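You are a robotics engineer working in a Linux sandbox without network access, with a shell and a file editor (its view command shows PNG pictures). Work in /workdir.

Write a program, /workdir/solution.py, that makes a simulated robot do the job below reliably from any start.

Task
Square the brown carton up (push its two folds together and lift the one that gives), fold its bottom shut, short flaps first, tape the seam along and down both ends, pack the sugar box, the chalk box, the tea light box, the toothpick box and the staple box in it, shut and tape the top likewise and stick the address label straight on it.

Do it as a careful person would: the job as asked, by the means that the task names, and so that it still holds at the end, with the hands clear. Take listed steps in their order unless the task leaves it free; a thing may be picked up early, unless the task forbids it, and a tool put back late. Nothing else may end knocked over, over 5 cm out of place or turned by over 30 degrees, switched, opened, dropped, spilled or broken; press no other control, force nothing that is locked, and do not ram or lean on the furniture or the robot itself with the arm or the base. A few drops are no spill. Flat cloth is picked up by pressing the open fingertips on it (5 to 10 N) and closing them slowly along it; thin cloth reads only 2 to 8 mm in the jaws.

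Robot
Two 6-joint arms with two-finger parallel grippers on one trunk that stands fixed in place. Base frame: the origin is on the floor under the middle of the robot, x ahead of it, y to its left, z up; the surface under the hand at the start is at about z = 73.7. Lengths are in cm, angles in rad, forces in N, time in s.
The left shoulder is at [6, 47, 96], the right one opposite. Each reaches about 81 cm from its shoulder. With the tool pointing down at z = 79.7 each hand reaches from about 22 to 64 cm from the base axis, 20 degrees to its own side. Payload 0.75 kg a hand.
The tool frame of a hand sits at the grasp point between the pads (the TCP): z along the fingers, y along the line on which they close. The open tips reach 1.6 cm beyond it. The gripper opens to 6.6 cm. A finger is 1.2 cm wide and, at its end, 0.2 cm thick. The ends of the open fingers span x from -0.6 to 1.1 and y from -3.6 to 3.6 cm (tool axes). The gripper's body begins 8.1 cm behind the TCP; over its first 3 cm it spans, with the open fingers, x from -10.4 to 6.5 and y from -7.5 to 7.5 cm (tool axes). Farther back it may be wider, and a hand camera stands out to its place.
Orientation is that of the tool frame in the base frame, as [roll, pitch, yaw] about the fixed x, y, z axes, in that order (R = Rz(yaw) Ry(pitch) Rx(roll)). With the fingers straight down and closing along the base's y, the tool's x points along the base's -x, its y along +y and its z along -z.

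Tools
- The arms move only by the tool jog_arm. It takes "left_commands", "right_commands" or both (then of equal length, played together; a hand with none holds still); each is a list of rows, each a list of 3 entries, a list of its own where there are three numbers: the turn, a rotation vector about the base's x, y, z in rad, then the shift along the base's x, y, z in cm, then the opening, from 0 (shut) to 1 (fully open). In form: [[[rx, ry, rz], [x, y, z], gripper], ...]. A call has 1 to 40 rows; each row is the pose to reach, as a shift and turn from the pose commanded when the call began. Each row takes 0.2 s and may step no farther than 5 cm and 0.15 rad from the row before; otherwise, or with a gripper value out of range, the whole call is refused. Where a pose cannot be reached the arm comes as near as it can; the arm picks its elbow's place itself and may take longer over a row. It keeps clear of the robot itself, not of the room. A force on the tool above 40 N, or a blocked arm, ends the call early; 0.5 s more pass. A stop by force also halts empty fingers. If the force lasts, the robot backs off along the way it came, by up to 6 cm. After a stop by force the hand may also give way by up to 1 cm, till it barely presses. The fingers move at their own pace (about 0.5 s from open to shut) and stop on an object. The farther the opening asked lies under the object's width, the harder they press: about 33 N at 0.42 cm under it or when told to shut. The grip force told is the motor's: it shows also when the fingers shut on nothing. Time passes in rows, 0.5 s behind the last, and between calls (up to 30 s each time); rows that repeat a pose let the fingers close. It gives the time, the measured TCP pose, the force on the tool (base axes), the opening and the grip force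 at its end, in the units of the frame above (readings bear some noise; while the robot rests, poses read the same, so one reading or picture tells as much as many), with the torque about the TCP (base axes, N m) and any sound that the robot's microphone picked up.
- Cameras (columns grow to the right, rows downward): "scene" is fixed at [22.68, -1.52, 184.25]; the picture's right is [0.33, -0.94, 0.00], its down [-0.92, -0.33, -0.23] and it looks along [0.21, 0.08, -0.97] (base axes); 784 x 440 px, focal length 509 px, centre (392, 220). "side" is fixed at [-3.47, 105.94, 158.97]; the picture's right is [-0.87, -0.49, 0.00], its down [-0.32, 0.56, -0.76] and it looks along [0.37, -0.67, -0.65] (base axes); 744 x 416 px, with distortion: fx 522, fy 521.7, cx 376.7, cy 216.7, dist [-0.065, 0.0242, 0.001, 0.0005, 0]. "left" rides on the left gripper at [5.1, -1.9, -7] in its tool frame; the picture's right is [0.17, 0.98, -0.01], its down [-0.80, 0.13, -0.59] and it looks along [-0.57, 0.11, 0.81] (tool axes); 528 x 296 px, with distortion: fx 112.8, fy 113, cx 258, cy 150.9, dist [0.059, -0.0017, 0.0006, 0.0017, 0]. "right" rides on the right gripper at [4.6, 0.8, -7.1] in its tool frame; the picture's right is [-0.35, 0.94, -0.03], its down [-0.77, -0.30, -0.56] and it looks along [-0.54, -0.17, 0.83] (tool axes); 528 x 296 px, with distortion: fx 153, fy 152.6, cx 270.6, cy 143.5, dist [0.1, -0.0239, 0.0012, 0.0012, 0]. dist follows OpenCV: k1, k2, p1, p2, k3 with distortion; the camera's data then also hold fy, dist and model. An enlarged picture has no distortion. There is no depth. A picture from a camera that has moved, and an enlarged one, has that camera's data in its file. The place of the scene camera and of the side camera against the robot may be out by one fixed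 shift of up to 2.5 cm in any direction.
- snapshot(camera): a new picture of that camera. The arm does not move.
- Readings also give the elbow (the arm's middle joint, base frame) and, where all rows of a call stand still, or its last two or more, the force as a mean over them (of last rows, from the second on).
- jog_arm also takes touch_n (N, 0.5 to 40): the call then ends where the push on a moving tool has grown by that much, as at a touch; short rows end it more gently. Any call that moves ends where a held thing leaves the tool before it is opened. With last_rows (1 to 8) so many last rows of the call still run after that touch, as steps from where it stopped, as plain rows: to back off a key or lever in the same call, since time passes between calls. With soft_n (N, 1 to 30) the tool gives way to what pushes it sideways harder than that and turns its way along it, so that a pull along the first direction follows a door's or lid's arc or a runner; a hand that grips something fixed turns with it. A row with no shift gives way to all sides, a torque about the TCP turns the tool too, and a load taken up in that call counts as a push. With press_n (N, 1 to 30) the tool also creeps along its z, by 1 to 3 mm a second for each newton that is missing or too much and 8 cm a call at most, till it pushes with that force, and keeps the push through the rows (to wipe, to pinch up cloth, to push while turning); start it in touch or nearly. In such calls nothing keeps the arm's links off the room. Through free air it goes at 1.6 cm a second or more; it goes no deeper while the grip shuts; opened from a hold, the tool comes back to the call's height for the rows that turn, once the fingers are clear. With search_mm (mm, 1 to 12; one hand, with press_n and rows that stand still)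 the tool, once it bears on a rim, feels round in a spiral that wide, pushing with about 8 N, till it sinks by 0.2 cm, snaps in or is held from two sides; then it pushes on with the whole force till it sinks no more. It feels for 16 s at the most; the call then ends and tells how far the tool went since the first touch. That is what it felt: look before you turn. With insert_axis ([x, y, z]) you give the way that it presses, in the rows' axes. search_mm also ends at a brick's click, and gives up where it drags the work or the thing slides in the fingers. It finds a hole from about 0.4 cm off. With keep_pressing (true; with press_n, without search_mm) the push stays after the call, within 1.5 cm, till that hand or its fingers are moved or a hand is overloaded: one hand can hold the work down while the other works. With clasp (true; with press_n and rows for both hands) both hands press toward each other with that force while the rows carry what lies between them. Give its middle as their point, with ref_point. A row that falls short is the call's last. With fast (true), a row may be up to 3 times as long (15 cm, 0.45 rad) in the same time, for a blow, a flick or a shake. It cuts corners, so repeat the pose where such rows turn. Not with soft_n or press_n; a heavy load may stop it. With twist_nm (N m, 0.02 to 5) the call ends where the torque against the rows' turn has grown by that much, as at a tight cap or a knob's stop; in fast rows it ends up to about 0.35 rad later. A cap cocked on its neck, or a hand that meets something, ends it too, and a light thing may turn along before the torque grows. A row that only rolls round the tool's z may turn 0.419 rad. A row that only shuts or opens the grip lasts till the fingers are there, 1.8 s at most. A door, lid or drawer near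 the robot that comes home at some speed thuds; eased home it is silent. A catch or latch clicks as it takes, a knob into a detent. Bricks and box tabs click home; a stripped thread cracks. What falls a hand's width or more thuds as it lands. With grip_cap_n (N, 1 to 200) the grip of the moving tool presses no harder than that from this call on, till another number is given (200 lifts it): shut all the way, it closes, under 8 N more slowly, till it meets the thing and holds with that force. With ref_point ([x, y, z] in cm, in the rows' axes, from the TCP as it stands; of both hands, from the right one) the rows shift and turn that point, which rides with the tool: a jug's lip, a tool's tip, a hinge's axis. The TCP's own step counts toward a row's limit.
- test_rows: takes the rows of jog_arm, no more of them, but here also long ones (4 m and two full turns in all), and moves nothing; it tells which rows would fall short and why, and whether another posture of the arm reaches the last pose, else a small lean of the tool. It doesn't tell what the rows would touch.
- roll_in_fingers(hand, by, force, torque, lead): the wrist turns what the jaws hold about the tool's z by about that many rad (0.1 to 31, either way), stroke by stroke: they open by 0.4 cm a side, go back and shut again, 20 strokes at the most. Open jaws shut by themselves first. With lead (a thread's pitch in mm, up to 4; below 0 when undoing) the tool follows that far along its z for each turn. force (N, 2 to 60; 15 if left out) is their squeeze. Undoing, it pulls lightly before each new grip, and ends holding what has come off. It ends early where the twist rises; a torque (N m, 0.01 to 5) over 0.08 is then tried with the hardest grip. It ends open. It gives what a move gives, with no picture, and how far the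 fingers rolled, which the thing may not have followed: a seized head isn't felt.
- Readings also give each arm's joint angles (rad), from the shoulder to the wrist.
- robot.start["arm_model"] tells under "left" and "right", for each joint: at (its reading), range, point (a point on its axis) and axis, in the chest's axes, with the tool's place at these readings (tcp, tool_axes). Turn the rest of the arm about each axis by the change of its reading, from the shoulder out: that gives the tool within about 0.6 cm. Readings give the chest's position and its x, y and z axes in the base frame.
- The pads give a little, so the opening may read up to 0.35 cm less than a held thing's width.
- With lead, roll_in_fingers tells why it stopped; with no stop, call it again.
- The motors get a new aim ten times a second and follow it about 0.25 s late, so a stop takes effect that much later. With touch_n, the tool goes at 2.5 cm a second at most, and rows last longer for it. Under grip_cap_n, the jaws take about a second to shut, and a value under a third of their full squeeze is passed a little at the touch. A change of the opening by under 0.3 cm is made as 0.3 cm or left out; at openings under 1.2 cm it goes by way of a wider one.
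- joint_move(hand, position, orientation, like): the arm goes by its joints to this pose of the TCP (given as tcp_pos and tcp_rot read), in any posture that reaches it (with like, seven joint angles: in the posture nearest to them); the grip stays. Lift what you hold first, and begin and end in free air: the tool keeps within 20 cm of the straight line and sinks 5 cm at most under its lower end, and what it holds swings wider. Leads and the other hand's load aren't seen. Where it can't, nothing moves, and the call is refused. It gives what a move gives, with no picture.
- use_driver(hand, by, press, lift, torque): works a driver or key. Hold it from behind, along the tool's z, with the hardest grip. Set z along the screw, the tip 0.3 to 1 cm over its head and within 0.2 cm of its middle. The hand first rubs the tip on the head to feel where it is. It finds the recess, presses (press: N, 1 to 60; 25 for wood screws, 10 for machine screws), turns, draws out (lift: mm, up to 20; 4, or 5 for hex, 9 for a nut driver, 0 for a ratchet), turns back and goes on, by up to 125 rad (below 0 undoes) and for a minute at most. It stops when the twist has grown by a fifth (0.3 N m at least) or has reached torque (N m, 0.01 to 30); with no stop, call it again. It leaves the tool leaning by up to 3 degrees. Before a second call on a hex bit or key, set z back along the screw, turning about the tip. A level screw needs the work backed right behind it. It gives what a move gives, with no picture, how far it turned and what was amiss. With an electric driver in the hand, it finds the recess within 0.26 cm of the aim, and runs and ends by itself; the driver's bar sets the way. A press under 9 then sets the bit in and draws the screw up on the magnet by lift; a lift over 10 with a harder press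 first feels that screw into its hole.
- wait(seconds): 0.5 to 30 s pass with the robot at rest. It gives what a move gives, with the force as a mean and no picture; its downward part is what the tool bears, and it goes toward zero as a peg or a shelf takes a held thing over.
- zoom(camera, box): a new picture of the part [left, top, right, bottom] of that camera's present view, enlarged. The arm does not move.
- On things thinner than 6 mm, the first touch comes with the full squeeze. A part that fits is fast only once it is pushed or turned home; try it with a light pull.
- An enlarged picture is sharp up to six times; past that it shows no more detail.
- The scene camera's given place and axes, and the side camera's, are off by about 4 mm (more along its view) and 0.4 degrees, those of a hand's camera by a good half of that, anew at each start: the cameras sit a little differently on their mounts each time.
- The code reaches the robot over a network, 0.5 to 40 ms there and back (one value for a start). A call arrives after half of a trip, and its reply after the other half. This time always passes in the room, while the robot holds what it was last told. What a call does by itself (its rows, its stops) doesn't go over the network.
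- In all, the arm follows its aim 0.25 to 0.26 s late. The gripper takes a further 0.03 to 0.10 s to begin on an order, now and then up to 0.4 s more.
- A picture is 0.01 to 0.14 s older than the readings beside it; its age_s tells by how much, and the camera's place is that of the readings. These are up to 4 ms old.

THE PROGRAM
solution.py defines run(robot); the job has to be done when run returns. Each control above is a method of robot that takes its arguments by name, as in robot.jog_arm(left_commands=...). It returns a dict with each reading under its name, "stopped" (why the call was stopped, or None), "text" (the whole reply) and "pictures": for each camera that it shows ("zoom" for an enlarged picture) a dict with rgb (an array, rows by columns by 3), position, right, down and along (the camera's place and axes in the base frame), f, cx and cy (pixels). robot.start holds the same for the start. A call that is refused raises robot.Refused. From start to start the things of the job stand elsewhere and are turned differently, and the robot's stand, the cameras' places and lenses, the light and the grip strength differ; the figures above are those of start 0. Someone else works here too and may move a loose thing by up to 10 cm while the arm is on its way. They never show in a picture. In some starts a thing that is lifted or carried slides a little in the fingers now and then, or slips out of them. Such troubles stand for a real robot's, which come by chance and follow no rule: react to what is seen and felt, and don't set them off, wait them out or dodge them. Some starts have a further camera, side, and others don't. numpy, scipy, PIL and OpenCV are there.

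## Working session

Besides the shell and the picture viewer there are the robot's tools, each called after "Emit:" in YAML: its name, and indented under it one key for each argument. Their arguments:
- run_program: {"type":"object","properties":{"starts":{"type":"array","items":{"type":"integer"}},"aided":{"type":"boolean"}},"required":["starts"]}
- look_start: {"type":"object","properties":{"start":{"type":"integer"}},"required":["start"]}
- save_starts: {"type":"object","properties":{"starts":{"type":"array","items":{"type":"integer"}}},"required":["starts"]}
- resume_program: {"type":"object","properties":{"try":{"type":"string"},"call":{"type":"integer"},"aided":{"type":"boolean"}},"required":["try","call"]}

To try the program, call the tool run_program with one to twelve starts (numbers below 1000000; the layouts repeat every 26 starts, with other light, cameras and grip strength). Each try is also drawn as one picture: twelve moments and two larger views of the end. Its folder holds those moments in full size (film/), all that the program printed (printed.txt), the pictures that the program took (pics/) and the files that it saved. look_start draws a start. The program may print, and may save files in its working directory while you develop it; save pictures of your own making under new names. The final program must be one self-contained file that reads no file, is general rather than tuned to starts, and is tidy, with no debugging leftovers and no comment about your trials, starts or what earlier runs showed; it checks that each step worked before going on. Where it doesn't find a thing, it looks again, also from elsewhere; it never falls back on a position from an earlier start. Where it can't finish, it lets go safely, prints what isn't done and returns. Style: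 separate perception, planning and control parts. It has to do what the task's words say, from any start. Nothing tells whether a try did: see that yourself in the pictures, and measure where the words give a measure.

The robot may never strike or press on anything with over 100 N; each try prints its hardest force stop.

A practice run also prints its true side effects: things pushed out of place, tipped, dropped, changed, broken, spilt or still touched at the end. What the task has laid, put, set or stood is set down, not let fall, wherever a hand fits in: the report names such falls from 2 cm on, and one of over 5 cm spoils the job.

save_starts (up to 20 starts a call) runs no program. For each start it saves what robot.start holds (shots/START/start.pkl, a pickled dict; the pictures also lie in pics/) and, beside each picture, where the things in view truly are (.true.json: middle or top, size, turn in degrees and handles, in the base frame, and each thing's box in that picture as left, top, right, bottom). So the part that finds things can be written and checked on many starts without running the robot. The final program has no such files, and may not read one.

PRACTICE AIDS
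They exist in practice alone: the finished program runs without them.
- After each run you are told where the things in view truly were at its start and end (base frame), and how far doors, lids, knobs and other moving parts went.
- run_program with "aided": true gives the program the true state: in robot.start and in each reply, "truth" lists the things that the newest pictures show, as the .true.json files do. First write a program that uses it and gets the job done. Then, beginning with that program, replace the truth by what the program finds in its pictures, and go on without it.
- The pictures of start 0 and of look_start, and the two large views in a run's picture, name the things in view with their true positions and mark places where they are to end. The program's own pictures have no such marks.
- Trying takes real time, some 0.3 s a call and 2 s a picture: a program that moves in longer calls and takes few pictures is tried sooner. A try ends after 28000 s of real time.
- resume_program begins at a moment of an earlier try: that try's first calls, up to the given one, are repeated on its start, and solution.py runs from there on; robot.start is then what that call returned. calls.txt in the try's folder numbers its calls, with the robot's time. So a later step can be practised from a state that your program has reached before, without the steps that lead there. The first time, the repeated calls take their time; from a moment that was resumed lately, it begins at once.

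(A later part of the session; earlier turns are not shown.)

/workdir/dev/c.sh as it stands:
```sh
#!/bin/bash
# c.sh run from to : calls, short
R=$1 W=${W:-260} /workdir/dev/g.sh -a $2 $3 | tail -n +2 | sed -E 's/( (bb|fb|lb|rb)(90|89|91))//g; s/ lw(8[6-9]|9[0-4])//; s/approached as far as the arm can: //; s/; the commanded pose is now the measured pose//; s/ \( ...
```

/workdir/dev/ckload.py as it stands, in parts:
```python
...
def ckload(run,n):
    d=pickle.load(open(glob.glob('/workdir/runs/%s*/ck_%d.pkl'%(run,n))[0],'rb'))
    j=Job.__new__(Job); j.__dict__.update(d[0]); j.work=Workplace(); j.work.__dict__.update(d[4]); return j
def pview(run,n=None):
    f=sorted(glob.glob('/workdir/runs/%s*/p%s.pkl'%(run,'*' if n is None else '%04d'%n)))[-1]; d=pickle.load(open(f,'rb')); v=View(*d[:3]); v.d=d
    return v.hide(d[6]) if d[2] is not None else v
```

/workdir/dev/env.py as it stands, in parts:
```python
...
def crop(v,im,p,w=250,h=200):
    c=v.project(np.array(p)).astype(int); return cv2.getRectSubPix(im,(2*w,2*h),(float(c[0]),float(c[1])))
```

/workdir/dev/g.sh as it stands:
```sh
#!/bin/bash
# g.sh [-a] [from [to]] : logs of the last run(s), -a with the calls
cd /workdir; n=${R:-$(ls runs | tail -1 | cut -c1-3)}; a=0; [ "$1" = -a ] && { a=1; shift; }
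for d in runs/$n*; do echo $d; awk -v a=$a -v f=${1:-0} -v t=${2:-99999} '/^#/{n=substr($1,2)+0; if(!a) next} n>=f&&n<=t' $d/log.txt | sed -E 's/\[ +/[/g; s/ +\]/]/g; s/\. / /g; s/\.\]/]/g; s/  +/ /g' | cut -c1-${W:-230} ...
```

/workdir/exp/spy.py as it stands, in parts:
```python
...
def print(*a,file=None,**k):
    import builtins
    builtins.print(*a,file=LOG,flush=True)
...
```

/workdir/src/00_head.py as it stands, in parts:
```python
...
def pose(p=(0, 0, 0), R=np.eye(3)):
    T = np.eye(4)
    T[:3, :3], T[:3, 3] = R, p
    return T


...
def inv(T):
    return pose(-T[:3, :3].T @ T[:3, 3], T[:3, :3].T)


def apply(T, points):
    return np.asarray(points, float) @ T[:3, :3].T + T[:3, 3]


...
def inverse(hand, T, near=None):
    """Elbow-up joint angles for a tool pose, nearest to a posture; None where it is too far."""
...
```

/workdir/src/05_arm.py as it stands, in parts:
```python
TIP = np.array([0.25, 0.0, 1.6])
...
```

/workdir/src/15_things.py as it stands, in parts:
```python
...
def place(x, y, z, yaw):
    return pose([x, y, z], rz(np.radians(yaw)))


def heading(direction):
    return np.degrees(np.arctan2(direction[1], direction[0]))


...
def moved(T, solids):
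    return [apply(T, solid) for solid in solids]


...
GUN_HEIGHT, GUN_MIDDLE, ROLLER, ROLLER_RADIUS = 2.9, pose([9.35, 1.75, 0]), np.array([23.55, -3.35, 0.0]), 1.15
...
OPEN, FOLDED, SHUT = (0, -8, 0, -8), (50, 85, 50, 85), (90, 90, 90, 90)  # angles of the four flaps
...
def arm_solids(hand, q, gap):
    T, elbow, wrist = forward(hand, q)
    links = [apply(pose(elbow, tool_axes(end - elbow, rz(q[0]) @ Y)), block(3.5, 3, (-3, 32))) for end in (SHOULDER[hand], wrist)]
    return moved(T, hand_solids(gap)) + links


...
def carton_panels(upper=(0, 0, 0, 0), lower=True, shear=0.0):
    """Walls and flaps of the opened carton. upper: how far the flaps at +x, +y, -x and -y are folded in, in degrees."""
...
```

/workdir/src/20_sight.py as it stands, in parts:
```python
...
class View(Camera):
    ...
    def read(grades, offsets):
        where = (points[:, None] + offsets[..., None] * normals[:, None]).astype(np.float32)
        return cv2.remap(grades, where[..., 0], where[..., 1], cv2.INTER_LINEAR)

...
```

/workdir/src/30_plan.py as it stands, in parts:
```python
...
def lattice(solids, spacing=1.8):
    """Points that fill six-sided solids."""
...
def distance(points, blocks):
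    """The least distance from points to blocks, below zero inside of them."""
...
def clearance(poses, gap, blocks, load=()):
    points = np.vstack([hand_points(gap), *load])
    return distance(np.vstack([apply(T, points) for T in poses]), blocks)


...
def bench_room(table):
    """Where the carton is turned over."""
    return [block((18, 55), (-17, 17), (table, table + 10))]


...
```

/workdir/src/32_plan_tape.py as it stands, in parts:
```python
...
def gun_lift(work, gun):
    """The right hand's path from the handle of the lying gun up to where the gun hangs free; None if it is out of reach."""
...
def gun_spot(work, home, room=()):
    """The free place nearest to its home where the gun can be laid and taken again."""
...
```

```bash
cd /workdir && cat src/05_arm.py src/30_plan.py src/32_plan_tape.py
```

```text
TIP = np.array([0.25, 0.0, 1.6])
FULL_OPENING = 6.6
JOINT_STIFFNESS = np.array([72.0, 360.0, 400.0, 100.0, 150.0, 60.0])  # N m / rad
JOINT_SAG = np.array([0.0, 2.75, 1.9, 10.0, 2.5, 15.0]) * 1e-3  # rad / N m of the arm's own weight
JOINT_DRAG = np.array([2.5, 1.5, 2.0, 2.5, 3.0, 2.0]) * 1e-3  # rad
JOINT_DRAG_UNDER_LOAD = np.array([0.0, 1.6, 1.6, 0.0, 0.0, 0.0]) * 1e-3  # rad / N m


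def at(point, R, held=TIP):
    """Tool pose that puts a point of the tool, by default the fingertips, at a place."""
    return pose(np.asarray(point, float) - R @ held, R)


def joint_torques(hand, q, push=0 * Z, contact=TIP, burden=(0.0, TIP)):
    """The torques with which the joints bear the arm itself, and a burden and a push."""
    T, elbow, wrist = forward(hand, q)
    shoulder, forearm = SHOULDER[hand], rz(q[0]) @ ry(q[1] + q[2] - np.pi / 2)
    axes = np.array([Z, forearm[:, 1], forearm[:, 1], forearm[:, 0], (forearm @ rx(q[3]))[:, 1], T[:3, 2]])
    pivots = np.array([shoulder, shoulder, elbow, wrist, wrist, wrist])

    def torques(point, force, last=5):
        return np.sum(np.cross(point - pivots, force) * axes, axis=1) / 100 * (np.arange(6) <= last)

    own = (torques((shoulder + elbow) / 2, 7.8 * Z, 1) + torques((elbow + wrist) / 2, 6.9 * Z, 2)
           + torques(apply(T, [-1, 0, -12]), 9.8 * Z))
    return own, torques(apply(T, contact), push) + torques(apply(T, burden[1]), burden[0] * Z)


def shoulder_torque(hand, q, burden):
    return abs(sum(joint_torques(hand, q, burden=burden))[1])


DOWN = tool_axes(-Z, X)
TUCKED = np.array([-0.35, 1.7])  # shoulder and elbow with the hand held high and near
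LIFTING_TORQUE, HOLDING_TORQUE, SINKING_TORQUE = 10.5, 11.0, 11.3  # N m at the shoulder


class Workplace:
    """What is known of the things on the table."""

    def __init__(self):
        self.table, self.top, self.sign, self.feeder, self.carton = None, None, [], [], []
        self.boxes, self.gun, self.label = {}, None, None

    def solids(self, *without):
        if self.table is None:
            return [PLATFORM, block((15, 100), 90, (60, 83))]
        parts = {name: [apply(T, box_corners(name))] for name, T in self.boxes.items()}
        parts.update(table=[block((15, 100), 90, (self.table - 5, self.table))], platform=[PLATFORM], sign=self.sign,
                     feeder=self.feeder, carton=self.carton, gun=[] if self.gun is None else moved(self.gun, GUN_BLOCKS))
        return [solid for name, solids in parts.items() if name not in without for solid in solids]

    def bears(self, solids):
        return not (outline_mask(solids) > self.top).any()


def lattice(solids, spacing=1.8):
    """Points that fill six-sided solids."""
    points = []
    for solid in solids:
        grid = solid.reshape(2, 2, 2, 3)
        for axis in range(3):
            a, b = np.moveaxis(grid, axis, 0)
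            grid = np.linspace(a, b, int(np.linalg.norm(b - a, axis=-1).max() / spacing) + 2, axis=axis)
        points.append(grid.reshape(-1, 3))
    return np.vstack(points)


def distance(points, blocks):
    """The least distance from points to blocks, below zero inside of them."""
    least = np.inf
    for corners in blocks:
        edges = corners[[4, 2, 1]] - corners[0]
        out = np.abs((points - corners.mean(axis=0)) @ unit(edges).T) - np.linalg.norm(edges, axis=1) / 2
        least = min(least, np.min(np.linalg.norm(np.maximum(out, 0), axis=1) + np.minimum(out.max(axis=1), 0)))
    return least


@lru_cache(maxsize=None)
def hand_points(gap):
    return lattice(hand_solids(gap))


def clearance(poses, gap, blocks, load=()):
    points = np.vstack([hand_points(gap), *load])
    return distance(np.vstack([apply(T, points) for T in poses]), blocks)


def off_platform(T, gap, pivot):
    """A pose tilted about a point of the tool, if need be, till the hand is clear of the robot's platform."""
    tilted = (at(apply(T, pivot), rot(Y, angle) @ T[:3, :3], pivot) for angle in range(13))
    return next((T for T in tilted if clearance([T], gap, [PLATFORM]) > 0.4), T)


def reachable(hand, poses, burden=(0.0, TIP), margin=0.08, torque=LIFTING_TORQUE):
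    return best_margin(hand, poses) > margin and all(shoulder_torque(hand, inverse(hand, T), burden) < torque for T in poses)


def handy(hand, T):
    """Whether a pose is well within reach."""
    return reachable(hand, [T]) and inverse(hand, T)[2] > 0.6


def first(options, missing):
    for option in options:
        return option
    raise Halt(missing)


def joint_steps(hand, corners):
    """Postures, a row's step apart, along straight lines through the joints' space."""
    steps, legs = [corners[0]], []
    for a, b in zip(corners, corners[1:]):
        if a[4] * b[4] < 0:  # the other joints rest while the wrist passes through straight
            straight, bend = a + (b - a) * a[4] / (a[4] - b[4]), 0.15 * np.sign(a[4]) * np.eye(6)[4]
            legs += [(a, straight + bend), (straight + bend, straight - bend)]
            a = straight - bend
        legs.append((a, b))
    for a, b in legs:
        eighths = [forward(hand, q)[0] for q in np.linspace(a, b, 9)]
        rows = max(np.abs(b - a).max() / 0.16, 8 * max(travel_time(A, B, 20, 32) for A, B in zip(eighths, eighths[1:])) / 0.2)
        steps += list(np.linspace(a, b, int(np.ceil(rows)) + 1)[1:])
    return steps


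def route(hand, start, path, gap, blocks, load=()):
    """Postures that lead clear of the blocks to the beginning of a path, in a posture that can follow it."""
    if best_margin(hand, path) == -np.inf:
        raise Halt(f"the {hand} hand cannot reach {path[-1][:3, 3].round()}")
    goal = max(postures(hand, path[0]), key=lambda q: joint_margins(hand, path, q).clip(max=0.15).sum() + 0.01 * (q[4] * start[4] > 0))
    ways = []
    for tuck in (0, 0.12, 0.25, 0.5, 1):
        steps = joint_steps(hand, [start, *(np.r_[q[0], q[1:3] + tuck * (TUCKED - q[1:3]), q[3:]] for q in (start, goal)), goal])
        poses = [forward(hand, q)[0] for q in steps]
        rooms = [clearance([T], gap, blocks, load) for T in poses]
        needs = [min(4, *(rooms[end] - 0.3 + 0.25 * apart(T, poses[end]) for end in (0, -1))) for T in poses]
        ways.append((min(np.subtract(rooms, needs)), steps))
        if ways[-1][0] >= 0:
            break
    return max(ways, key=lambda way: way[0])[1]


def way_out(hand, T, gap, blocks):
    """A short path back along the fingers and up into free air."""
    paths = [[backed(T, back), raised(backed(T, back), up)] for up, back in product((2, 7, 12, 17), (5, 2, 0))]
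    paths = [path for path in paths if best_margin(hand, path) > -0.03 and clearance(path, gap, [PLATFORM]) > 0]
    return max(paths, key=lambda path: min(2, clearance(path[1:], gap, blocks)), default=[T])


def parked(hand):
    return at([10, SIDE[hand] * 76, 106], tool_axes(-Z, SIDE[hand] * Y))


def viewpoints(hand, target, blocks, count=8):
    """Poses, as unlike one another as may be, from which a hand's camera sees a target."""
    options = []
    for bearing, tilt, span, roll in product(range(0, 360, 45), (22, 48), (17, 28), range(0, 360, 45)):
        R = rot(Z, bearing) @ rot(Y, tilt) @ DOWN @ rot(Z, roll)
        T = pose(target - span * R[:, 2], R @ rot(Y, 12))
        q = inverse(hand, T)
        if q is not None and joint_margins(hand, [T], q).min() > 0.25 and np.abs(q[3:]).max() < 2 and clearance([T], FULL_OPENING, blocks) > 6:
            options.append((q * [3, 2, 2, 1, 1.5, 0.5], T))
    chosen = [first(options, f"the {hand} hand has no view of the carton")]
    while len(chosen) < count:
        chosen.append(max(options, key=lambda option: min(np.linalg.norm(option[0] - q) for q, _ in chosen)))
    return [T for _, T in sorted(chosen, key=lambda option: option[0][5])]


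def backed(T, by):
    return T @ pose(-by * Z)


def raised(T, by):
    return pose(by * Z) @ T


def box_grip(name, along, depth, pitch, roll=0):
    """The tool's pose in a box's frame, holding it across its width."""
    height = BOXES[name][0][2]
    tips = max(height - depth, 0.55 + 3.3 * abs(sin(roll)) + 0.85 * abs(sin(pitch)))
    return at([along, 0, tips - height / 2], rot(X, roll) @ rot(Y, -pitch) @ DOWN)


def box_grasps(work, name, box, pitches=(0, 15, -15, 30, -30, 42, 52), along=0.0):
    """The ways, best first, in which the left hand can take a box: the tool's pose, and that in the held box's frame."""
    _, width, height = BOXES[name][0]
    for roll, pitch, depth in product((0, 7, -7, 14, -14), pitches, (2.1, 1.4)):
        if (3.3 + width / 2) * abs(sin(roll)) < height - 1.3:
            poses = [box @ place(0, 0, 0, flip) @ box_grip(name, along, depth, pitch, roll) for flip in (0, 180)]
            for T in sorted(poses, key=lambda T: T[:3, 0] @ (T[:3, 3] - SHOULDER["left"])):
                path = [backed(T, 6), T, raised(T, 5)]
                if reachable("left", path) and clearance(path[:2], FULL_OPENING, work.solids(name)) > 0.3:
                    yield T, box_grip(name, along, depth, pitch)


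def needed_room(flat):
    """Where the carton and the hands on it need the table free."""
    return [apply(flat, block((-6, 6), (17, 29.5), (0, 10))), apply(pose(flat[2, 3] * Z), block((18, 55), (-20, 17), (0, 10)))]


def free_spot(work, name, hold, room):
    """The nearest place out of the way where a held box can be set down and later be taken from straight above."""
    box, corners, others = work.boxes[name], box_corners(name), work.solids(name, "table")
    finger_room = [apply(T, block(2.5, 5.2, 2)) for other, T in work.boxes.items() if other != name]
    spots = sorted(product(range(27, 62, 2), range(21, 70, 2)), key=lambda spot: np.linalg.norm(spot - box[:2, 3]))
    points = lattice([corners])
    for (reach, spacing), (x, y), turn in product(((52, 3), (52, 1.2), (60, 1.2)), spots, (0, 30, -30, 60, -60, 90, -90)):
        outward = np.array([x, y]) - SHOULDER["left"][:2]
        spot = place(x, y, box[2, 3], heading(outward) + turn)
        if np.linalg.norm(outward) < reach and np.hypot(x - BENCH[0], y - BENCH[1]) > 24 \
                and all(distance(apply(spot, points), solids) > gap for solids, gap in ((room, 1), (others, spacing), (finger_room, 0))) \
                and work.bears([apply(spot, corners + 1.5 * np.sign(corners))]) \
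                and reachable("left", [spot @ hold, backed(spot @ hold, 6)]) and clearance([spot @ hold], FULL_OPENING, others) > 1:
            return spot
    raise Halt(f"there is no free place for the {name}")


def hooking(pitch):
    """A slanting hand with its fingertips just behind and below an edge."""
    return at([0.9 * np.tan(np.radians(pitch + 16)) + 0.3, 0, -0.9], rot(Y, -pitch) @ DOWN, [1.1, 0, 1.6])


def raking(work, name):
    """A path on which the left fingers reach over a box that lies too far off and draw it nearer."""
    box, (length, width, height) = work.boxes[name], BOXES[name][0]
    outward = heading(box[:3, 3] - SHOULDER["left"])
    sides = sorted(range(0, 360, 90), key=lambda side: abs(wrap(heading(box[:3, 0]) + side - outward)))[:2]
    for margin, side, pitch in product((0.03, 0.0, -0.06), sides, range(20, 60, 5)):
        edge = box @ place(0, 0, height / 2, side) @ pose((width if side % 180 else length) / 2 * X)
        nearer = -unit(edge[:3, 0] + 0.5 * rot(Z, outward) @ X)
        path = [pose(far * nearer + up * Z) @ edge @ hooking(pitch - 1.3 * far) for far, up in ((0, 4), (0, 0), (3, 0), (6, 0), (9, 0), (8, 6))]
        if reachable("left", path, margin=margin, torque=SINKING_TORQUE) and clearance(path[:2], 3.0, work.solids(name, "table")) > 0.3:
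            return path
    raise Halt(f"the {name} is out of reach")


FOLD_FINGER = {"left": TIP, "right": TIP - 3.3 * Y}
FOLD_GAP = {"left": 0.0, "right": FULL_OPENING}


def fold_arc(flat, angle):
    """How far the upper wall has come when the carton is open by an angle."""
    return 2 * HALF_WIDTH * ((1 - cos(angle)) * flat[:3, 1] + sin(angle) * Z)


def centring(flat):
    """The shift that brings the opened carton between the arms."""
    return -np.clip(flat[1, 3] + 7, 0, 12) * flat[:3, 1]


def on_fold(hand, flat, start, angle):
    """The pose of a hand that began at start on its fold, with the carton opened by an angle."""
    late = np.clip((angle - 30) / 60, 0, 1)
    by = min(late, 0.25) * Z if hand == "left" else fold_arc(flat, angle) - 0.52 * Z
    turn = rot(flat[:3, 0], -SIDE[hand] * 16 * min(1, 1.5 * late))
    return at(apply(start, FOLD_FINGER[hand]) + by + late * centring(flat), turn @ start[:3, :3], FOLD_FINGER[hand])


def on_upper_wall(flat):
    """The left hand on the middle of the square carton's upper wall."""
    poses = (flat @ at([0, 8.3, 2 * (HALF_WIDTH + BOARD)], rot(X, -35) @ rot(Y, -pitch) @ DOWN) for pitch in range(0, 51, 5))
    return first((T for T in poses if handy("left", raised(T, 2))), "the opened carton is out of reach")


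def beside_fold(hand, flat):
    """The pose of a hand with its fingertip on the table at its fold of the flat carton."""
    lean = -27 if hand == "left" else 15
    poses = (flat @ at(SIDE[hand] * 17.3 * Y, rot(X, lean) @ rot(Y, -pitch) @ DOWN, FOLD_FINGER[hand]) for pitch in sorted(range(-20, 51, 5), key=abs))
    return first((T for T in poses if all(handy(hand, on_fold(hand, flat, T, angle)) for angle in (2, 45, 90))),
                 f"the carton's {hand} fold is out of reach")


def swung(hand, T, by, held=TIP):
    """A pose turned about the arm's first joint alone, which keeps its height, till a point of the tool has gone so far that way."""
    angle = by @ by / (np.cross(Z, apply(T, held) - SHOULDER[hand]) @ by)
    return pose(SHOULDER[hand], rz(angle)) @ pose(-SHOULDER[hand]) @ T


def off_fold(hand, flat, start):
    """The pose from which a hand comes to its fold: by a swing of the arm, unless the fold lies along that."""
    away = SIDE[hand] * 1.6 * flat[:3, 1]
    swing = swung(hand, start, away, FOLD_FINGER[hand])
    return swing if apart(swing, start) < 4 else pose(away) @ start


def clear_of_gun(flat, gun, room=0.5):
    """The flat carton's frame, shifted along the folds to where the right hand keeps clear of the tape gun; None if it can't."""
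    for along in (0, -1.6, 1.6, -3.2, 3.2):
        shifted = flat @ pose(along * X)
        start = beside_fold("right", shifted)
        path = [raised(off_fold("right", flat, start), up) for up in (0, 3, 6)] + [start, raised(start, 3)]
        if clearance(path, FULL_OPENING, moved(gun, GUN_BLOCKS)) > room:
            return shifted
    return None


def gun_push(work, flat):
    """A path on which the right fingers push the tape gun away from the carton's fold; None if there is no room."""
    roll = apply(work.gun, GUN_ROLL.mean(axis=0))
    for far, aside in product(range(2, 12), (0, 20, -20, 40, -40, 60, -60)):
        turn = rot(Z, heading(-flat[:3, 1]) + aside)
        way, goal = turn @ X, pose(far * turn @ X) @ work.gun
        if distance(lattice(moved(goal, GUN_BLOCKS)), work.solids("gun", "table")) > 0.8 and work.bears([apply(goal, GUN_ROLL)]) \
                and clear_of_gun(flat, goal, 1.3) is not None:
            for lean in (0, 15, 30):
                touch = at(roll - 5.1 * way, rot(np.cross(roll - SHOULDER["right"], Z), lean) @ turn @ DOWN, [-0.6, 0, 1.6])
                behind = pose(-2.5 * way) @ touch
                path = [raised(behind, 6), behind, pose(far * way) @ touch]
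                if reachable("right", path):
                    return path
    return None


BENCH = (36.8, 1.0, 45.0)  # x, y and yaw at which both hands can work on the upright carton


def lying(ground, foot=0.0, turned=0, up=0.0):
    """The carton's frame over its place on the table, as it is turned from lying on a long wall to standing."""
    return ground @ pose(((HALF_WIDTH + BOARD) * cos(turned) + foot * sin(turned) + up) * Z, rot(Y, turned - 90))


def flap_grip(hand, pitch, splay=0.0, along=3.0):
    """A hand holding its short flap, in the carton's frame."""
    s = SIDE[hand]
    return pose([0, s * HALF_LENGTH, SHORT_HINGE], rot(X, -s * splay)) @ at([along, s * BOARD / 2, 4.8], rot(Y, pitch) @ DOWN)


def upending(hand, tube, middle, foot):
    """A hand's path to its short flap of the lying carton, and on till the carton stands over the middle place."""
    for splay in (0, 8, 15, 22):
        turning = [lying(blend(tube, middle, share), foot, 90 * share, 2) @ flap_grip(hand, 38, splay + (15 - splay) * share)
                   for share in np.linspace(0, 1, 7)]
        grip = raised(turning[0], -2)
        approach = [raised(backed(grip, 6), 3), backed(grip, 6), grip]
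        if reachable(hand, approach + turning, margin=0.05):
            return approach, turning + [raised(turning[-1], -1.5)]
    raise Halt(f"the lying carton is out of the {hand} hand's reach")


def short_flap_push(hand, angle):
    s, radius = SIDE[hand], np.interp(angle, [25, 70], [5.7, 5.0])
    R = rot(Y, np.interp(angle, [40, 100], [-18, 0])) @ rot(X, -s * np.interp(angle, [0, 40, 90, 135], [12, 20, 20, 6]))
    return at(apply(pose([0, s * HALF_LENGTH, SHORT_HINGE], rot(X, s * angle)), [0, s * BOARD, radius]),
              R @ tool_axes(-Z, [cos(35), s * sin(35), 0]))


def spanning(x, up):
    """The open right hand with a fingertip on each short flap."""
    return at([x, 0.95, 3.3 + up], rot(Y, np.interp(up, [3, 8], [0, -15])) @ rot(X, 16) @ DOWN)


def far_flap_grip(tilt, angle, back=0.0, up=0.0):
    """The left hand holding the far long flap by its end. As the flap comes down, a tilt keeps the wrist over the platform."""
    corner = pose([BOARD / 2, 7.8, 5.8], rot(Z, np.interp(angle, [30, 75], [0, -tilt]) * (1 + back / 4)))
    return pose([HALF_WIDTH, 0, LONG_HINGE + up], rot(Y, -angle)) @ corner @ at(back * Y, tool_axes([0, -cos(15), -sin(15)], -Z))


def near_flap_push(angle):
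    lean, radius = np.interp(angle, [-70, -18, 10, 65], [42, 18, 18, 35]), np.interp(angle, [-76, -56], [9.5, 5.6])
    R = rot(Z, -45) @ tool_axes([0, sin(lean), -cos(lean)], -Z)
    return at(apply(pose([-HALF_WIDTH, 8.5, LONG_HINGE], rot(Y, angle)), [-BOARD / 2, 0, radius]), R, [-0.6, -3.3 * np.sign(R[0, 1]), 1.6])


def pivoting(hand, ground, x, z, out, pitch=14, lean=30):
    """A shut hand with its fingertips at an end wall of the carton, which stands over a place on the table."""
    s = SIDE[hand]
    return ground @ at([x, s * (HALF_LENGTH + BOARD + 0.2 + out), z], rot(Y, -pitch) @ rot(X, -s * lean) @ DOWN)


def bench_room(table):
    """Where the carton is turned over."""
    return [block((18, 55), (-17, 17), (table, table + 10))]


def sliding(work, hand, carton, goal):
    """A hand's path down to its end wall, in eight steps along with the carton to the goal, and up again."""
    def path(z, pitch, lean):
        steps = [(0, 11, 4), (0, z, 2), *((share, z, -0.4) for share in np.linspace(0, 1, 9)), (1, z, 2), (1, 11, 4)]
        return [pivoting(hand, blend(carton, goal, share), 0, z, out, pitch, lean) for share, z, out in steps]

    paths = (path(z, pitch, lean) for z, lean, pitch in product((-1, 2.5), (38, 28, 18), (10, 0, 20, 30, -15, 40, 50)))
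    return first((path for path in paths if reachable(hand, path) and clearance(path, 0.0, work.solids("carton")) > 1
                  and clearance(path[:2], 0.0, work.carton) > 1), f"the {hand} hand cannot get at the carton's end")


GUN_GRIP, GUN_GAP, GUN_WEIGHT, GUN_BALANCE = np.array([4.3, 0.0, -0.4]), 4.8, 3.0, np.array([12.0, 1.0, 0.0])
TAPING_HOLD = pose([5.2, 0, 0], tool_axes([cos(100), 0, -sin(100)], -X))
ON_WALL, ON_LID = HALF_LENGTH + BOARD + ROLLER_RADIUS, LID + ROLLER_RADIUS


def gun_grip(angle, yaw=0, aside=0.0):
    """The tool's pose in the gun's frame, with the fingers at an angle to the way from the handle to the roller."""
    return pose(GUN_GRIP + 0.15 * aside * Y, rot(X, -7 * aside) @ rot(Z, yaw) @ tool_axes([cos(angle), 0, -sin(angle)], -X))


def gun_lift(work, gun):
    """The right hand's path from the handle of the lying gun up to where the gun hangs free; None if it is out of reach."""
    def path(aside, angle, yaw):
        grip, hanging = gun @ gun_grip(angle, yaw, aside), raised(gun @ pose(3 * aside * Y) @ gun_grip(60, yaw), 12)
        return [grip, blend(grip, hanging, 0.5), hanging, raised(hanging, 14)]

    paths = [path(*how) for how in product((0, 1, -1, 1.8, -1.8), (80, 60), (0, 6, -6, 12, -12))]
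    paths = [path for path in paths if reachable("right", path, (GUN_WEIGHT / 2, TIP)) and handy("right", path[0])]
    return max(paths, key=lambda path: min(0.9, clearance(path[:3], GUN_GAP, work.solids("gun", "table"))), default=None)


def aloft(bearing, pitch):
    """The right hand high over the table, pitched up from pointing down toward its bracket's bearing."""
    return pose([42, -32, 106 + pitch / 9], rot(Z, bearing) @ rot(Y, -pitch) @ DOWN)


def rolling(y, z, lean, skew=0):
    """The gun in the carton's frame, its roller over the seam and its handle leaning toward +y."""
    return at([0, y, z], rot(Y, skew) @ rot(X, -lean) @ np.column_stack([-Z, -Y, -X]), ROLLER)


def rolled(*points):
    """Poses of the gun, in fine steps, through points that each give y, z, lean and skew."""
    steps = [np.linspace(a, b, int(abs(b[2] - a[2]) / 9) + 2)[1:] for a, b in zip(points, points[1:])]
    return [rolling(*point) for point in np.vstack([points[:1], *steps])]


def first_leg(work, carton, hold, room):
    """Points up the end wall at which the tape begins, with the gun as square to it as may be; None if the hand lacks the room."""
    for lean, skew in product((-80, -66, -61), (0, 7, 14)):
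        leg = [(-ON_WALL, 2.5 + up, max(-80, lean - 2.5 * up), skew) for up in (0, 1.8, 3.5)]
        guns = [carton @ pose(-back * Y) @ rolling(*point) for point in leg for back in (0, 1.8)]
        if apply(guns[0], GUN_ROLL)[:, 2].min() > work.table + 0.7 and reachable("right", [gun @ hold for gun in guns], gun_burden(hold)) \
                and clearance([gun @ hold for gun in guns], 2.0, work.solids("carton", "table", "gun"), gun_load(hold)) > room:
            return leg
    return None


def seam_hold(carton, up):
    """The open left hand with a fingertip on each long flap, near the seam's end."""
    def held(yaw, up):
        return carton @ at([0, 7.5, LID + up], rot(Z, yaw) @ tool_axes([0, -1, -1], -Z), [-0.6, 0, 1.6])

    return held(max((-22, -26, -30, -14, -6), key=lambda yaw: min(0.06, best_margin("left", [held(yaw, z) for z in (12, 5, 0)]))), up)


def wall_push(out, up=0.0):
    """The open left hand with its fingertips at the end wall."""
    return at([0, HALF_LENGTH + BOARD + out, up + 1.5], tool_axes([0, -sin(28), -cos(28)], Z), [-0.6, 0, 1.6])


def lid_hold(carton, up, aside=5.8):
    """The shut left hand on the far long flap, leaning away from the seam and, the farther off the carton is, toward its shoulder."""
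    slant = np.interp(np.linalg.norm((carton[:3, 3] - SHOULDER["left"])[:2]), [69, 75], [34, 48])
    R = rot(Y, 23 + slant / 2) @ tool_axes([0, -sin(slant), -cos(slant)], Z) @ rot(Z, 27)  # on edge: a flat fingertip cuts into the card
    return carton @ at([aside, 1 + aside, LID + up], R, [1.1, 0, 1.6])


def gun_burden(hold):
    return GUN_WEIGHT, apply(inv(hold), GUN_BALANCE)


def gun_load(hold):
    return [apply(inv(hold), lattice(GUN_BLOCKS, 3))]


def gun_spot(work, home, room=()):
    """The free place nearest to its home where the gun can be laid and taken again."""
    points, blocks = lattice(GUN_BLOCKS, 2.5), work.solids("gun", "table")
    options = sorted(product(range(-24, 19, 2), range(-36, 7, 2), range(-60, 61, 12)), key=lambda how: np.hypot(*how[:2]) + abs(how[2]) / 8)
    for x, y, turn in options:
        spot = pose([x, y, 0]) @ home @ GUN_MIDDLE @ place(0, 0, 0, turn) @ inv(GUN_MIDDLE)
        if distance(apply(spot, points), blocks) > 0.8 and distance(apply(spot, points), work.carton + list(room)) > 1.5 \
                and work.bears(moved(spot, [GUN_ROLL, GUN_ROLLER])):
            path = gun_lift(work, spot)
            if path and clearance(path, GUN_GAP, blocks) > 0.8 and clearance(path, GUN_GAP, work.carton) > 2.5:
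                return spot
    raise Halt("there is no free place for the tape gun")


def tearing_off(tool, carton):
    """The right hand's way up from the carton's second end and back over it, on which the outstretched arm need not rise."""
    wrist = apply(tool, -HAND_LENGTH * Z)
    path = [pose(wrist, rot(carton[:3, 1], -angle)) @ pose(-wrist) @ tool for angle in range(8, 41, 8)]
    return path + [swung("right", path[-1], -by * carton[:3, 1]) for by in (5, 10, 15)]


def last_leg(work, carton, hold, room, torque):
    """Points from over the seam's end round the edge and down the end wall; None if the hand lacks the room or the strength."""
    for skew, lean in product((4, 8, 12, 16), (96, 91, 86)):
        leg = [(11, ON_LID + 1.2, 14, 0), (13.6, 7.2, 60, skew), (ON_WALL + 1, 5, lean, skew), (ON_WALL, 5, lean, skew), (ON_WALL, 1.8, lean, skew)]
        path = [carton @ rolling(*point) @ hold for point in [(-1, ON_LID, 10, 0), *leg]]
        if clearance([raised(path[-1], -0.6)], 2.0, work.solids("carton", "gun"), gun_load(hold)) > room and reachable("right", path, gun_burden(hold), torque=torque):
            return leg
    return None


def finishing_place(work, carton, hold):
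    """The nearest place to which the carton can be pushed so that the gun reaches down its second end; None if there is none."""
    body, others = lattice([block(8, 11, LID)], 3), work.solids("carton", "table", "gun")
    goals = [carton @ pose(rot(Z, curve * far / 2) @ (-far * Y), rot(Z, curve * far)) for curve in (0, -0.3, 0.3, -0.6) for far in range(2, 25)]
    goals = [goal for goal in goals if distance(apply(goal, body), others) > 1.2 and clearance([lid_hold(goal, 0)], 0.0, others) > 1
             and reachable("left", [lid_hold(goal, 3), lid_hold(goal, -2, 2)])]
    return next((goal for torque, goal in product((10.2, 10.5, 10.8), goals) if last_leg(work, goal, hold, 1.5, torque)), None)


def starting_places(work, carton):
    """Places for the carton, the nearest first, at which the tape can be begun and from which it can be finished."""
    places = [place(x, y, carton[2, 3], yaw) for x, y, yaw in product((36.8, 38.5), (1, 3.3, 5.6, 8), (45, 40, 35, 52, 59))]
    for T in [carton] + sorted(places, key=lambda T: apart(T, carton)):
        if first_leg(work, T, TAPING_HOLD, 1.5 if T is carton else 2.5) and finishing_place(work, T, TAPING_HOLD) is not None:
            yield T
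```

```bash
cd /workdir && dev/c.sh 114_start10 252 262 | cut -c1-200; echo; dev/c.sh 114_start3 269 290 | cut -c1-170; ls runs/114_start10/*.pkl | tail -5;  ls runs/114_start3/*.pkl | tail -22; cat dev/ckload.py dev/env.py
```

```text
#252 r [38.9 5.5 104] e [.2 -.1 -.3] F [-1 -4 -2] o 2.2 | C[42.2 -16 87.2] -43 90
 !252 heard: snap
#253 r [43.5 -31.3 115.2] e [.1 0 -.6] F [4 1 -2] o 2.2 | C[42.2 -16 87.2] -43 90
#255 r [43.5 -31.4 115.2] e [.1 0 -.6] F [6 1 -3] o 2.2 | C[42.2 -16 87.2] -43 90
#256 r [42.2 -31.9 106.5] e [0 -0 -.2] F [-4 -2 -8] o 2.2 | C[42.2 -16 87.2] -43 90
#257 r [64 -31.7 101.6] e [-.1 .1 -.4] F [-9 -3 -6] o 2.2 | C[42.2 -16 87.2] -43 90
#258 r [63.9 -31.8 87.5] e [-.2 0 -.4] F [1 0 -1] o 2.2 | C[42.2 -16 87.2] -43 90
#259 r [65.3 -29.3 79.2] e [1.4 -.5 3.1] F [-14 -6 22] o 2.3 | C[42.2 -16 87.2] -43 90
#260 r [65.2 -28.6 79.2] e [1.4 .2 3.1] F [1 0 -1] o 3.9 | C[42.2 -16 87.2] -43 90
 !260 stopped in row 1 (right hand): the force on the tool passed its limit at 40 N (the reading
#261 | C[42.2 -16 87.2] -43 90
FAIL [('steps', 2327), ('tape_bottom', 2141), ('put_gun', 1947), ('lay_gun', 1939), ('go', 1336), ('move', 1312), ('play', 1326)] <run_path>.Halt: stopped in row 1 (right hand): the force on the tool 

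#274 r [56.9 -38.8 91.4] e [1.1 -14 9] F [-5 -2 0] o 4.8 | fb53 C[30.5 -4.5 86.5] -45 90
#275 r [55.8 -24.6 82.5] e [0 .2 .1] F [-5 -4 1] o 4.8 | bb53 fb53 C[30.5 -4.5 86.5] -45 90
#276 r [56 -24.5 82.5] e [.2 .3 .1] F [-2 -1 1] o 4.8 | bb53 fb53 C[30.5 -4.5 86.5] -45 90
#277 r [55.8 -24.6 82.4] e [0 .2 0] F [-2 -2 1] o 4.8 | bb53 fb53 C[30.5 -4.5 86.5] -45 90
#279 r [57.3 -26.2 76.4] e [-.2 -.3 -.1] F [-5 -2 1] o 4.8 | fb53 C[30.5 -4.5 86.5] -45 90
#280 r [57.8 -26.6 74.8] e [-.1 -.4 0] F [-4 -3 2] o 4.8 | fb53 C[30.5 -4.5 86.5] -45 90
#281 r [57.9 -26.3 74.8] e [0 -.1 .1] F [-3 -1 6] o 2.6 | fb53 C[30.5 -4.5 86.5] -45 90
Trying again: the tape gun's handle was missed.
#282 l [10 76 106.1] e [0 -0 .1] F [0 -1 0] o 1.5 r [57.9 -26.3 74.8] e [0 -.1 .1] F [-3 -1 7] o 2.6 | fb53 C[30.5 -4.5 86.5] -45 90
#283 l [10 75.9 106.1] e [0 -.1 .1] F [0 -1 -1] o 2.0 | fb53 C[30.5 -4.5 86.5] -45 90
#284 r [57.9 -26.3 74.8] e [0 -.1 .1] F [-4 0 7] o 2.6 | fb53 C[30.5 -4.5 86.5] -45 90
#285 r [56.3 -25.7 80.9] e [-.4 -.4 -.7] F [0 0 -6] o 2.2 | fb53 C[30.5 -4.5 86.5] -45 90
#286 r [56.5 -34.6 85.9] e [46.5 41.4 -20.1] F [0 0 -3] o 2.7 | bb53 fb53 C[30.5 -4.5 86.5] -45 90
 !286 stopped in row 11 (right hand): the force on the tool passed its limit at 40 N (the readin
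#287 | bb53 fb53 C[30.5 -4.5 86.5] -45 90
#289 r [43.7 -68.4 96.8] e [33.7 7.6 -9.2] F [-2 1 -2] o 2.0 | C[30.5 -4.5 86.5] -45 90
 !289 stopped in row 19 (right hand): the held thing left the tool; the commanded pose is now th heard: thud, thud
#290 | C[30.5 -4.5 86.5] -45 90
Trying again: stopped in row 19 (right hand): the held thing left the tool.
runs/114_start10/p0192.pkl
runs/114_start10/p0200.pkl
runs/114_start10/p0216.pkl
runs/114_start10/p0240.pkl
runs/114_start10/p0254.pkl
runs/114_start3/p0120.pkl
runs/114_start3/p0122.pkl
runs/114_start3/p0147.pkl
runs/114_start3/p0149.pkl
runs/114_start3/p0176.pkl
runs/114_start3/p0183.pkl
runs/114_start3/p0185.pkl
runs/114_start3/p0219.pkl
runs/114_start3/p0231.pkl
runs/114_start3/p0243.pkl
runs/114_start3/p0268.pkl
runs/114_start3/p0269.pkl
runs/114_start3/p0273.pkl
runs/114_start3/p0278.pkl
runs/114_start3/p0288.pkl
runs/114_start3/p0296.pkl
runs/114_start3/p0300.pkl
runs/114_start3/p0304.pkl
runs/114_start3/p0306.pkl
runs/114_start3/p0309.pkl
runs/114_start3/p0312.pkl
runs/114_start3/p0315.pkl
exec(open('/workdir/dev/env.py').read())
def ckload(run,n):
    d=pickle.load(open(glob.glob('/workdir/runs/%s*/ck_%d.pkl'%(run,n))[0],'rb'))
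    j=Job.__new__(Job); j.__dict__.update(d[0]); j.work=Workplace(); j.work.__dict__.update(d[4]); return j
def pview(run,n=None):
    f=sorted(glob.glob('/workdir/runs/%s*/p%s.pkl'%(run,'*' if n is None else '%04d'%n)))[-1]; d=pickle.load(open(f,'rb')); v=View(*d[:3]); v.d=d
    return v.hide(d[6]) if d[2] is not None else v
import os,sys,glob,pickle,json
sys.path.insert(0,'/workdir/dev'); import geo
from layouts import truth
from PIL import Image
for f in sorted(glob.glob('/workdir/src/[0-4]*.py')): exec(compile(open(f).read(),f,'exec'))
exec(compile(''.join(open(f).read() for f in sorted(glob.glob('/workdir/src/[5-9]*.py'))),'50_job','exec'))
np.set_printoptions(precision=2,suppress=True,linewidth=200)
G=globals()
def Hrel(rel,al=3): return inv(pose([al,0,0.3],tool_axes([cos(rel),0,-sin(rel)],-X)))
def loadpic(f):
    p=json.load(open(f[:-4]+'.json')); p['rgb']=np.array(Image.open(f).convert('RGB')); return p
def show(ims,cols=None,s=1):
    from mont import mont
    mont([cv2.resize(i,None,fx=s,fy=s,interpolation=cv2.INTER_AREA) for i in ims],cols or len(ims),'/workdir/view/a.png')
def draw(v,solids,im=None,col=(0,255,0)):
    im=(255*(v.rgb/255)**.75).astype('u1') if im is None else im
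    for s in solids: cv2.polylines(im,[cv2.convexHull(np.round(v.project(s)*16).astype(np.int32))],True,col,1,cv2.LINE_AA,4)
    return im
os.system('rm -f /workdir/view/a.png')
def crop(v,im,p,w=250,h=200):
    c=v.project(np.array(p)).astype(int); return cv2.getRectSubPix(im,(2*w,2*h),(float(c[0]),float(c[1])))
```

View /workdir/runs/114_start10/film.png

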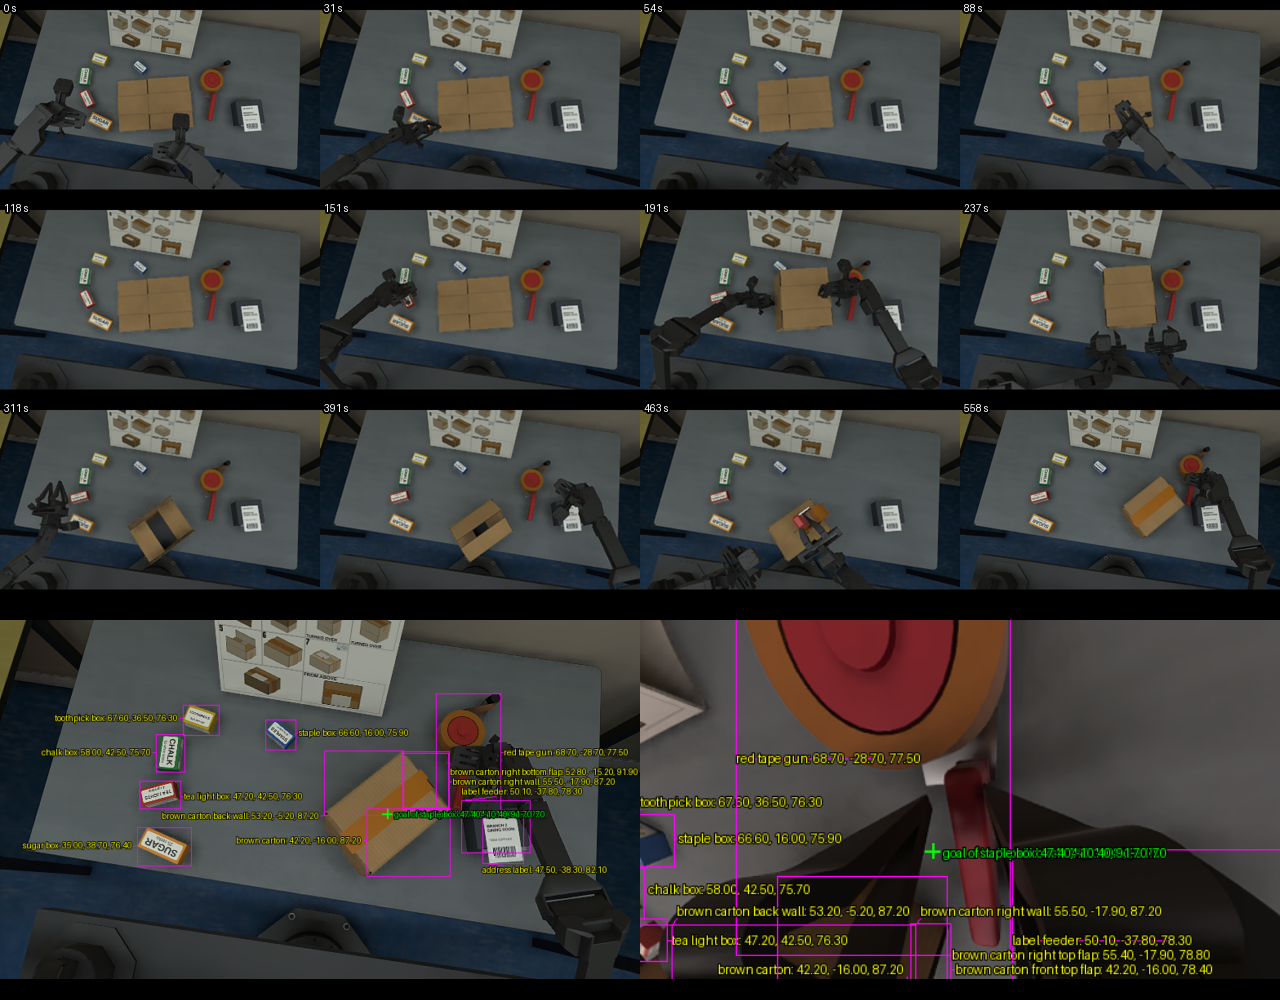

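```bash
cd /workdir && ls runs/114_start10/ | grep -v pkl | grep -v '^v0'; ls runs/114_start10/film; tail -4 runs/114_start10/calls.txt | cut -c1-300
```

```text
calls.txt
film
film.png
log.txt
pics
printed.txt
solution.py
00_0s.png
01_31s.png
02_54s.png
03_88s.png
04_118s.png
05_151s.png
06_191s.png
07_237s.png
08_311s.png
09_391s.png
10_463s.png
11_558s.png
258 553.5 s jog_arm
259 556.8 s jog_arm
260 557.5 s jog_arm
261 558.2 s joint_move
```

```bash
cd /workdir && cat > /tmp/a.py <<'E'
exec(open('/workdir/dev/ckload.py').read())
j=ckload('114_start10',169); v=pview('114_start10',254); c=v.d[3]['brown carton']
K=place(*c['centre'],c['yaw']+90)@pose(7.7*X); w=j.work; w.gun=None; w.carton=moved(K,carton_panels(SHUT,True))
spot=gun_spot(w,j.gun_home,bench_room(w.table)); print(spot[:3,3],heading(spot[:3,0]),apply(spot,GUN_MIDDLE[:3,3]),apply(j.gun_home,GUN_MIDDLE[:3,3]),heading(j.gun_home[:3,0]))
p=gun_lift(w,spot)
for T in p: print(apply(T,TIP),(inv(spot)@T)[:3,2],[round(clearance([T],4.8,b),1) for b in (w.carton,w.feeder)], distance(lattice(arm_solids('right',inverse('right',T),4)[-2:]),w.feeder))
from PIL import Image
im=Image.open('/workdir/runs/114_start10/film/11_558s.png'); print(im.size); im.crop((380,80,620,280)).resize((720,600),Image.LANCZOS).point(lambda x:255*(x/255)**.6).save('/workdir/view/a.png')
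E
python3 /tmp/a.py
```

```text
[ 59.   -28.44  77.61] -4.0282828149520595 [ 68.45 -27.35  77.61] [ 60.45 -19.35  77.61] -4.0282828149520595
[ 63.82 -28.75  75.69] [ 0.17  0.12 -0.98] [np.float64(3.3), np.float64(2.7)] 12.44492761731156
[ 63.97 -30.28  81.8 ] [ 0.34  0.06 -0.94] [np.float64(3.9), np.float64(5.9)] 16.43299831682344
[ 64.1  -31.81  87.95] [ 0.5  -0.   -0.87] [np.float64(4.9), np.float64(9.4)] 20.822012900037834
[ 64.1  -31.81 101.95] [ 0.5  -0.   -0.87] [np.float64(15.0), np.float64(21.0)] 34.94517431843064
(640, 400)
```

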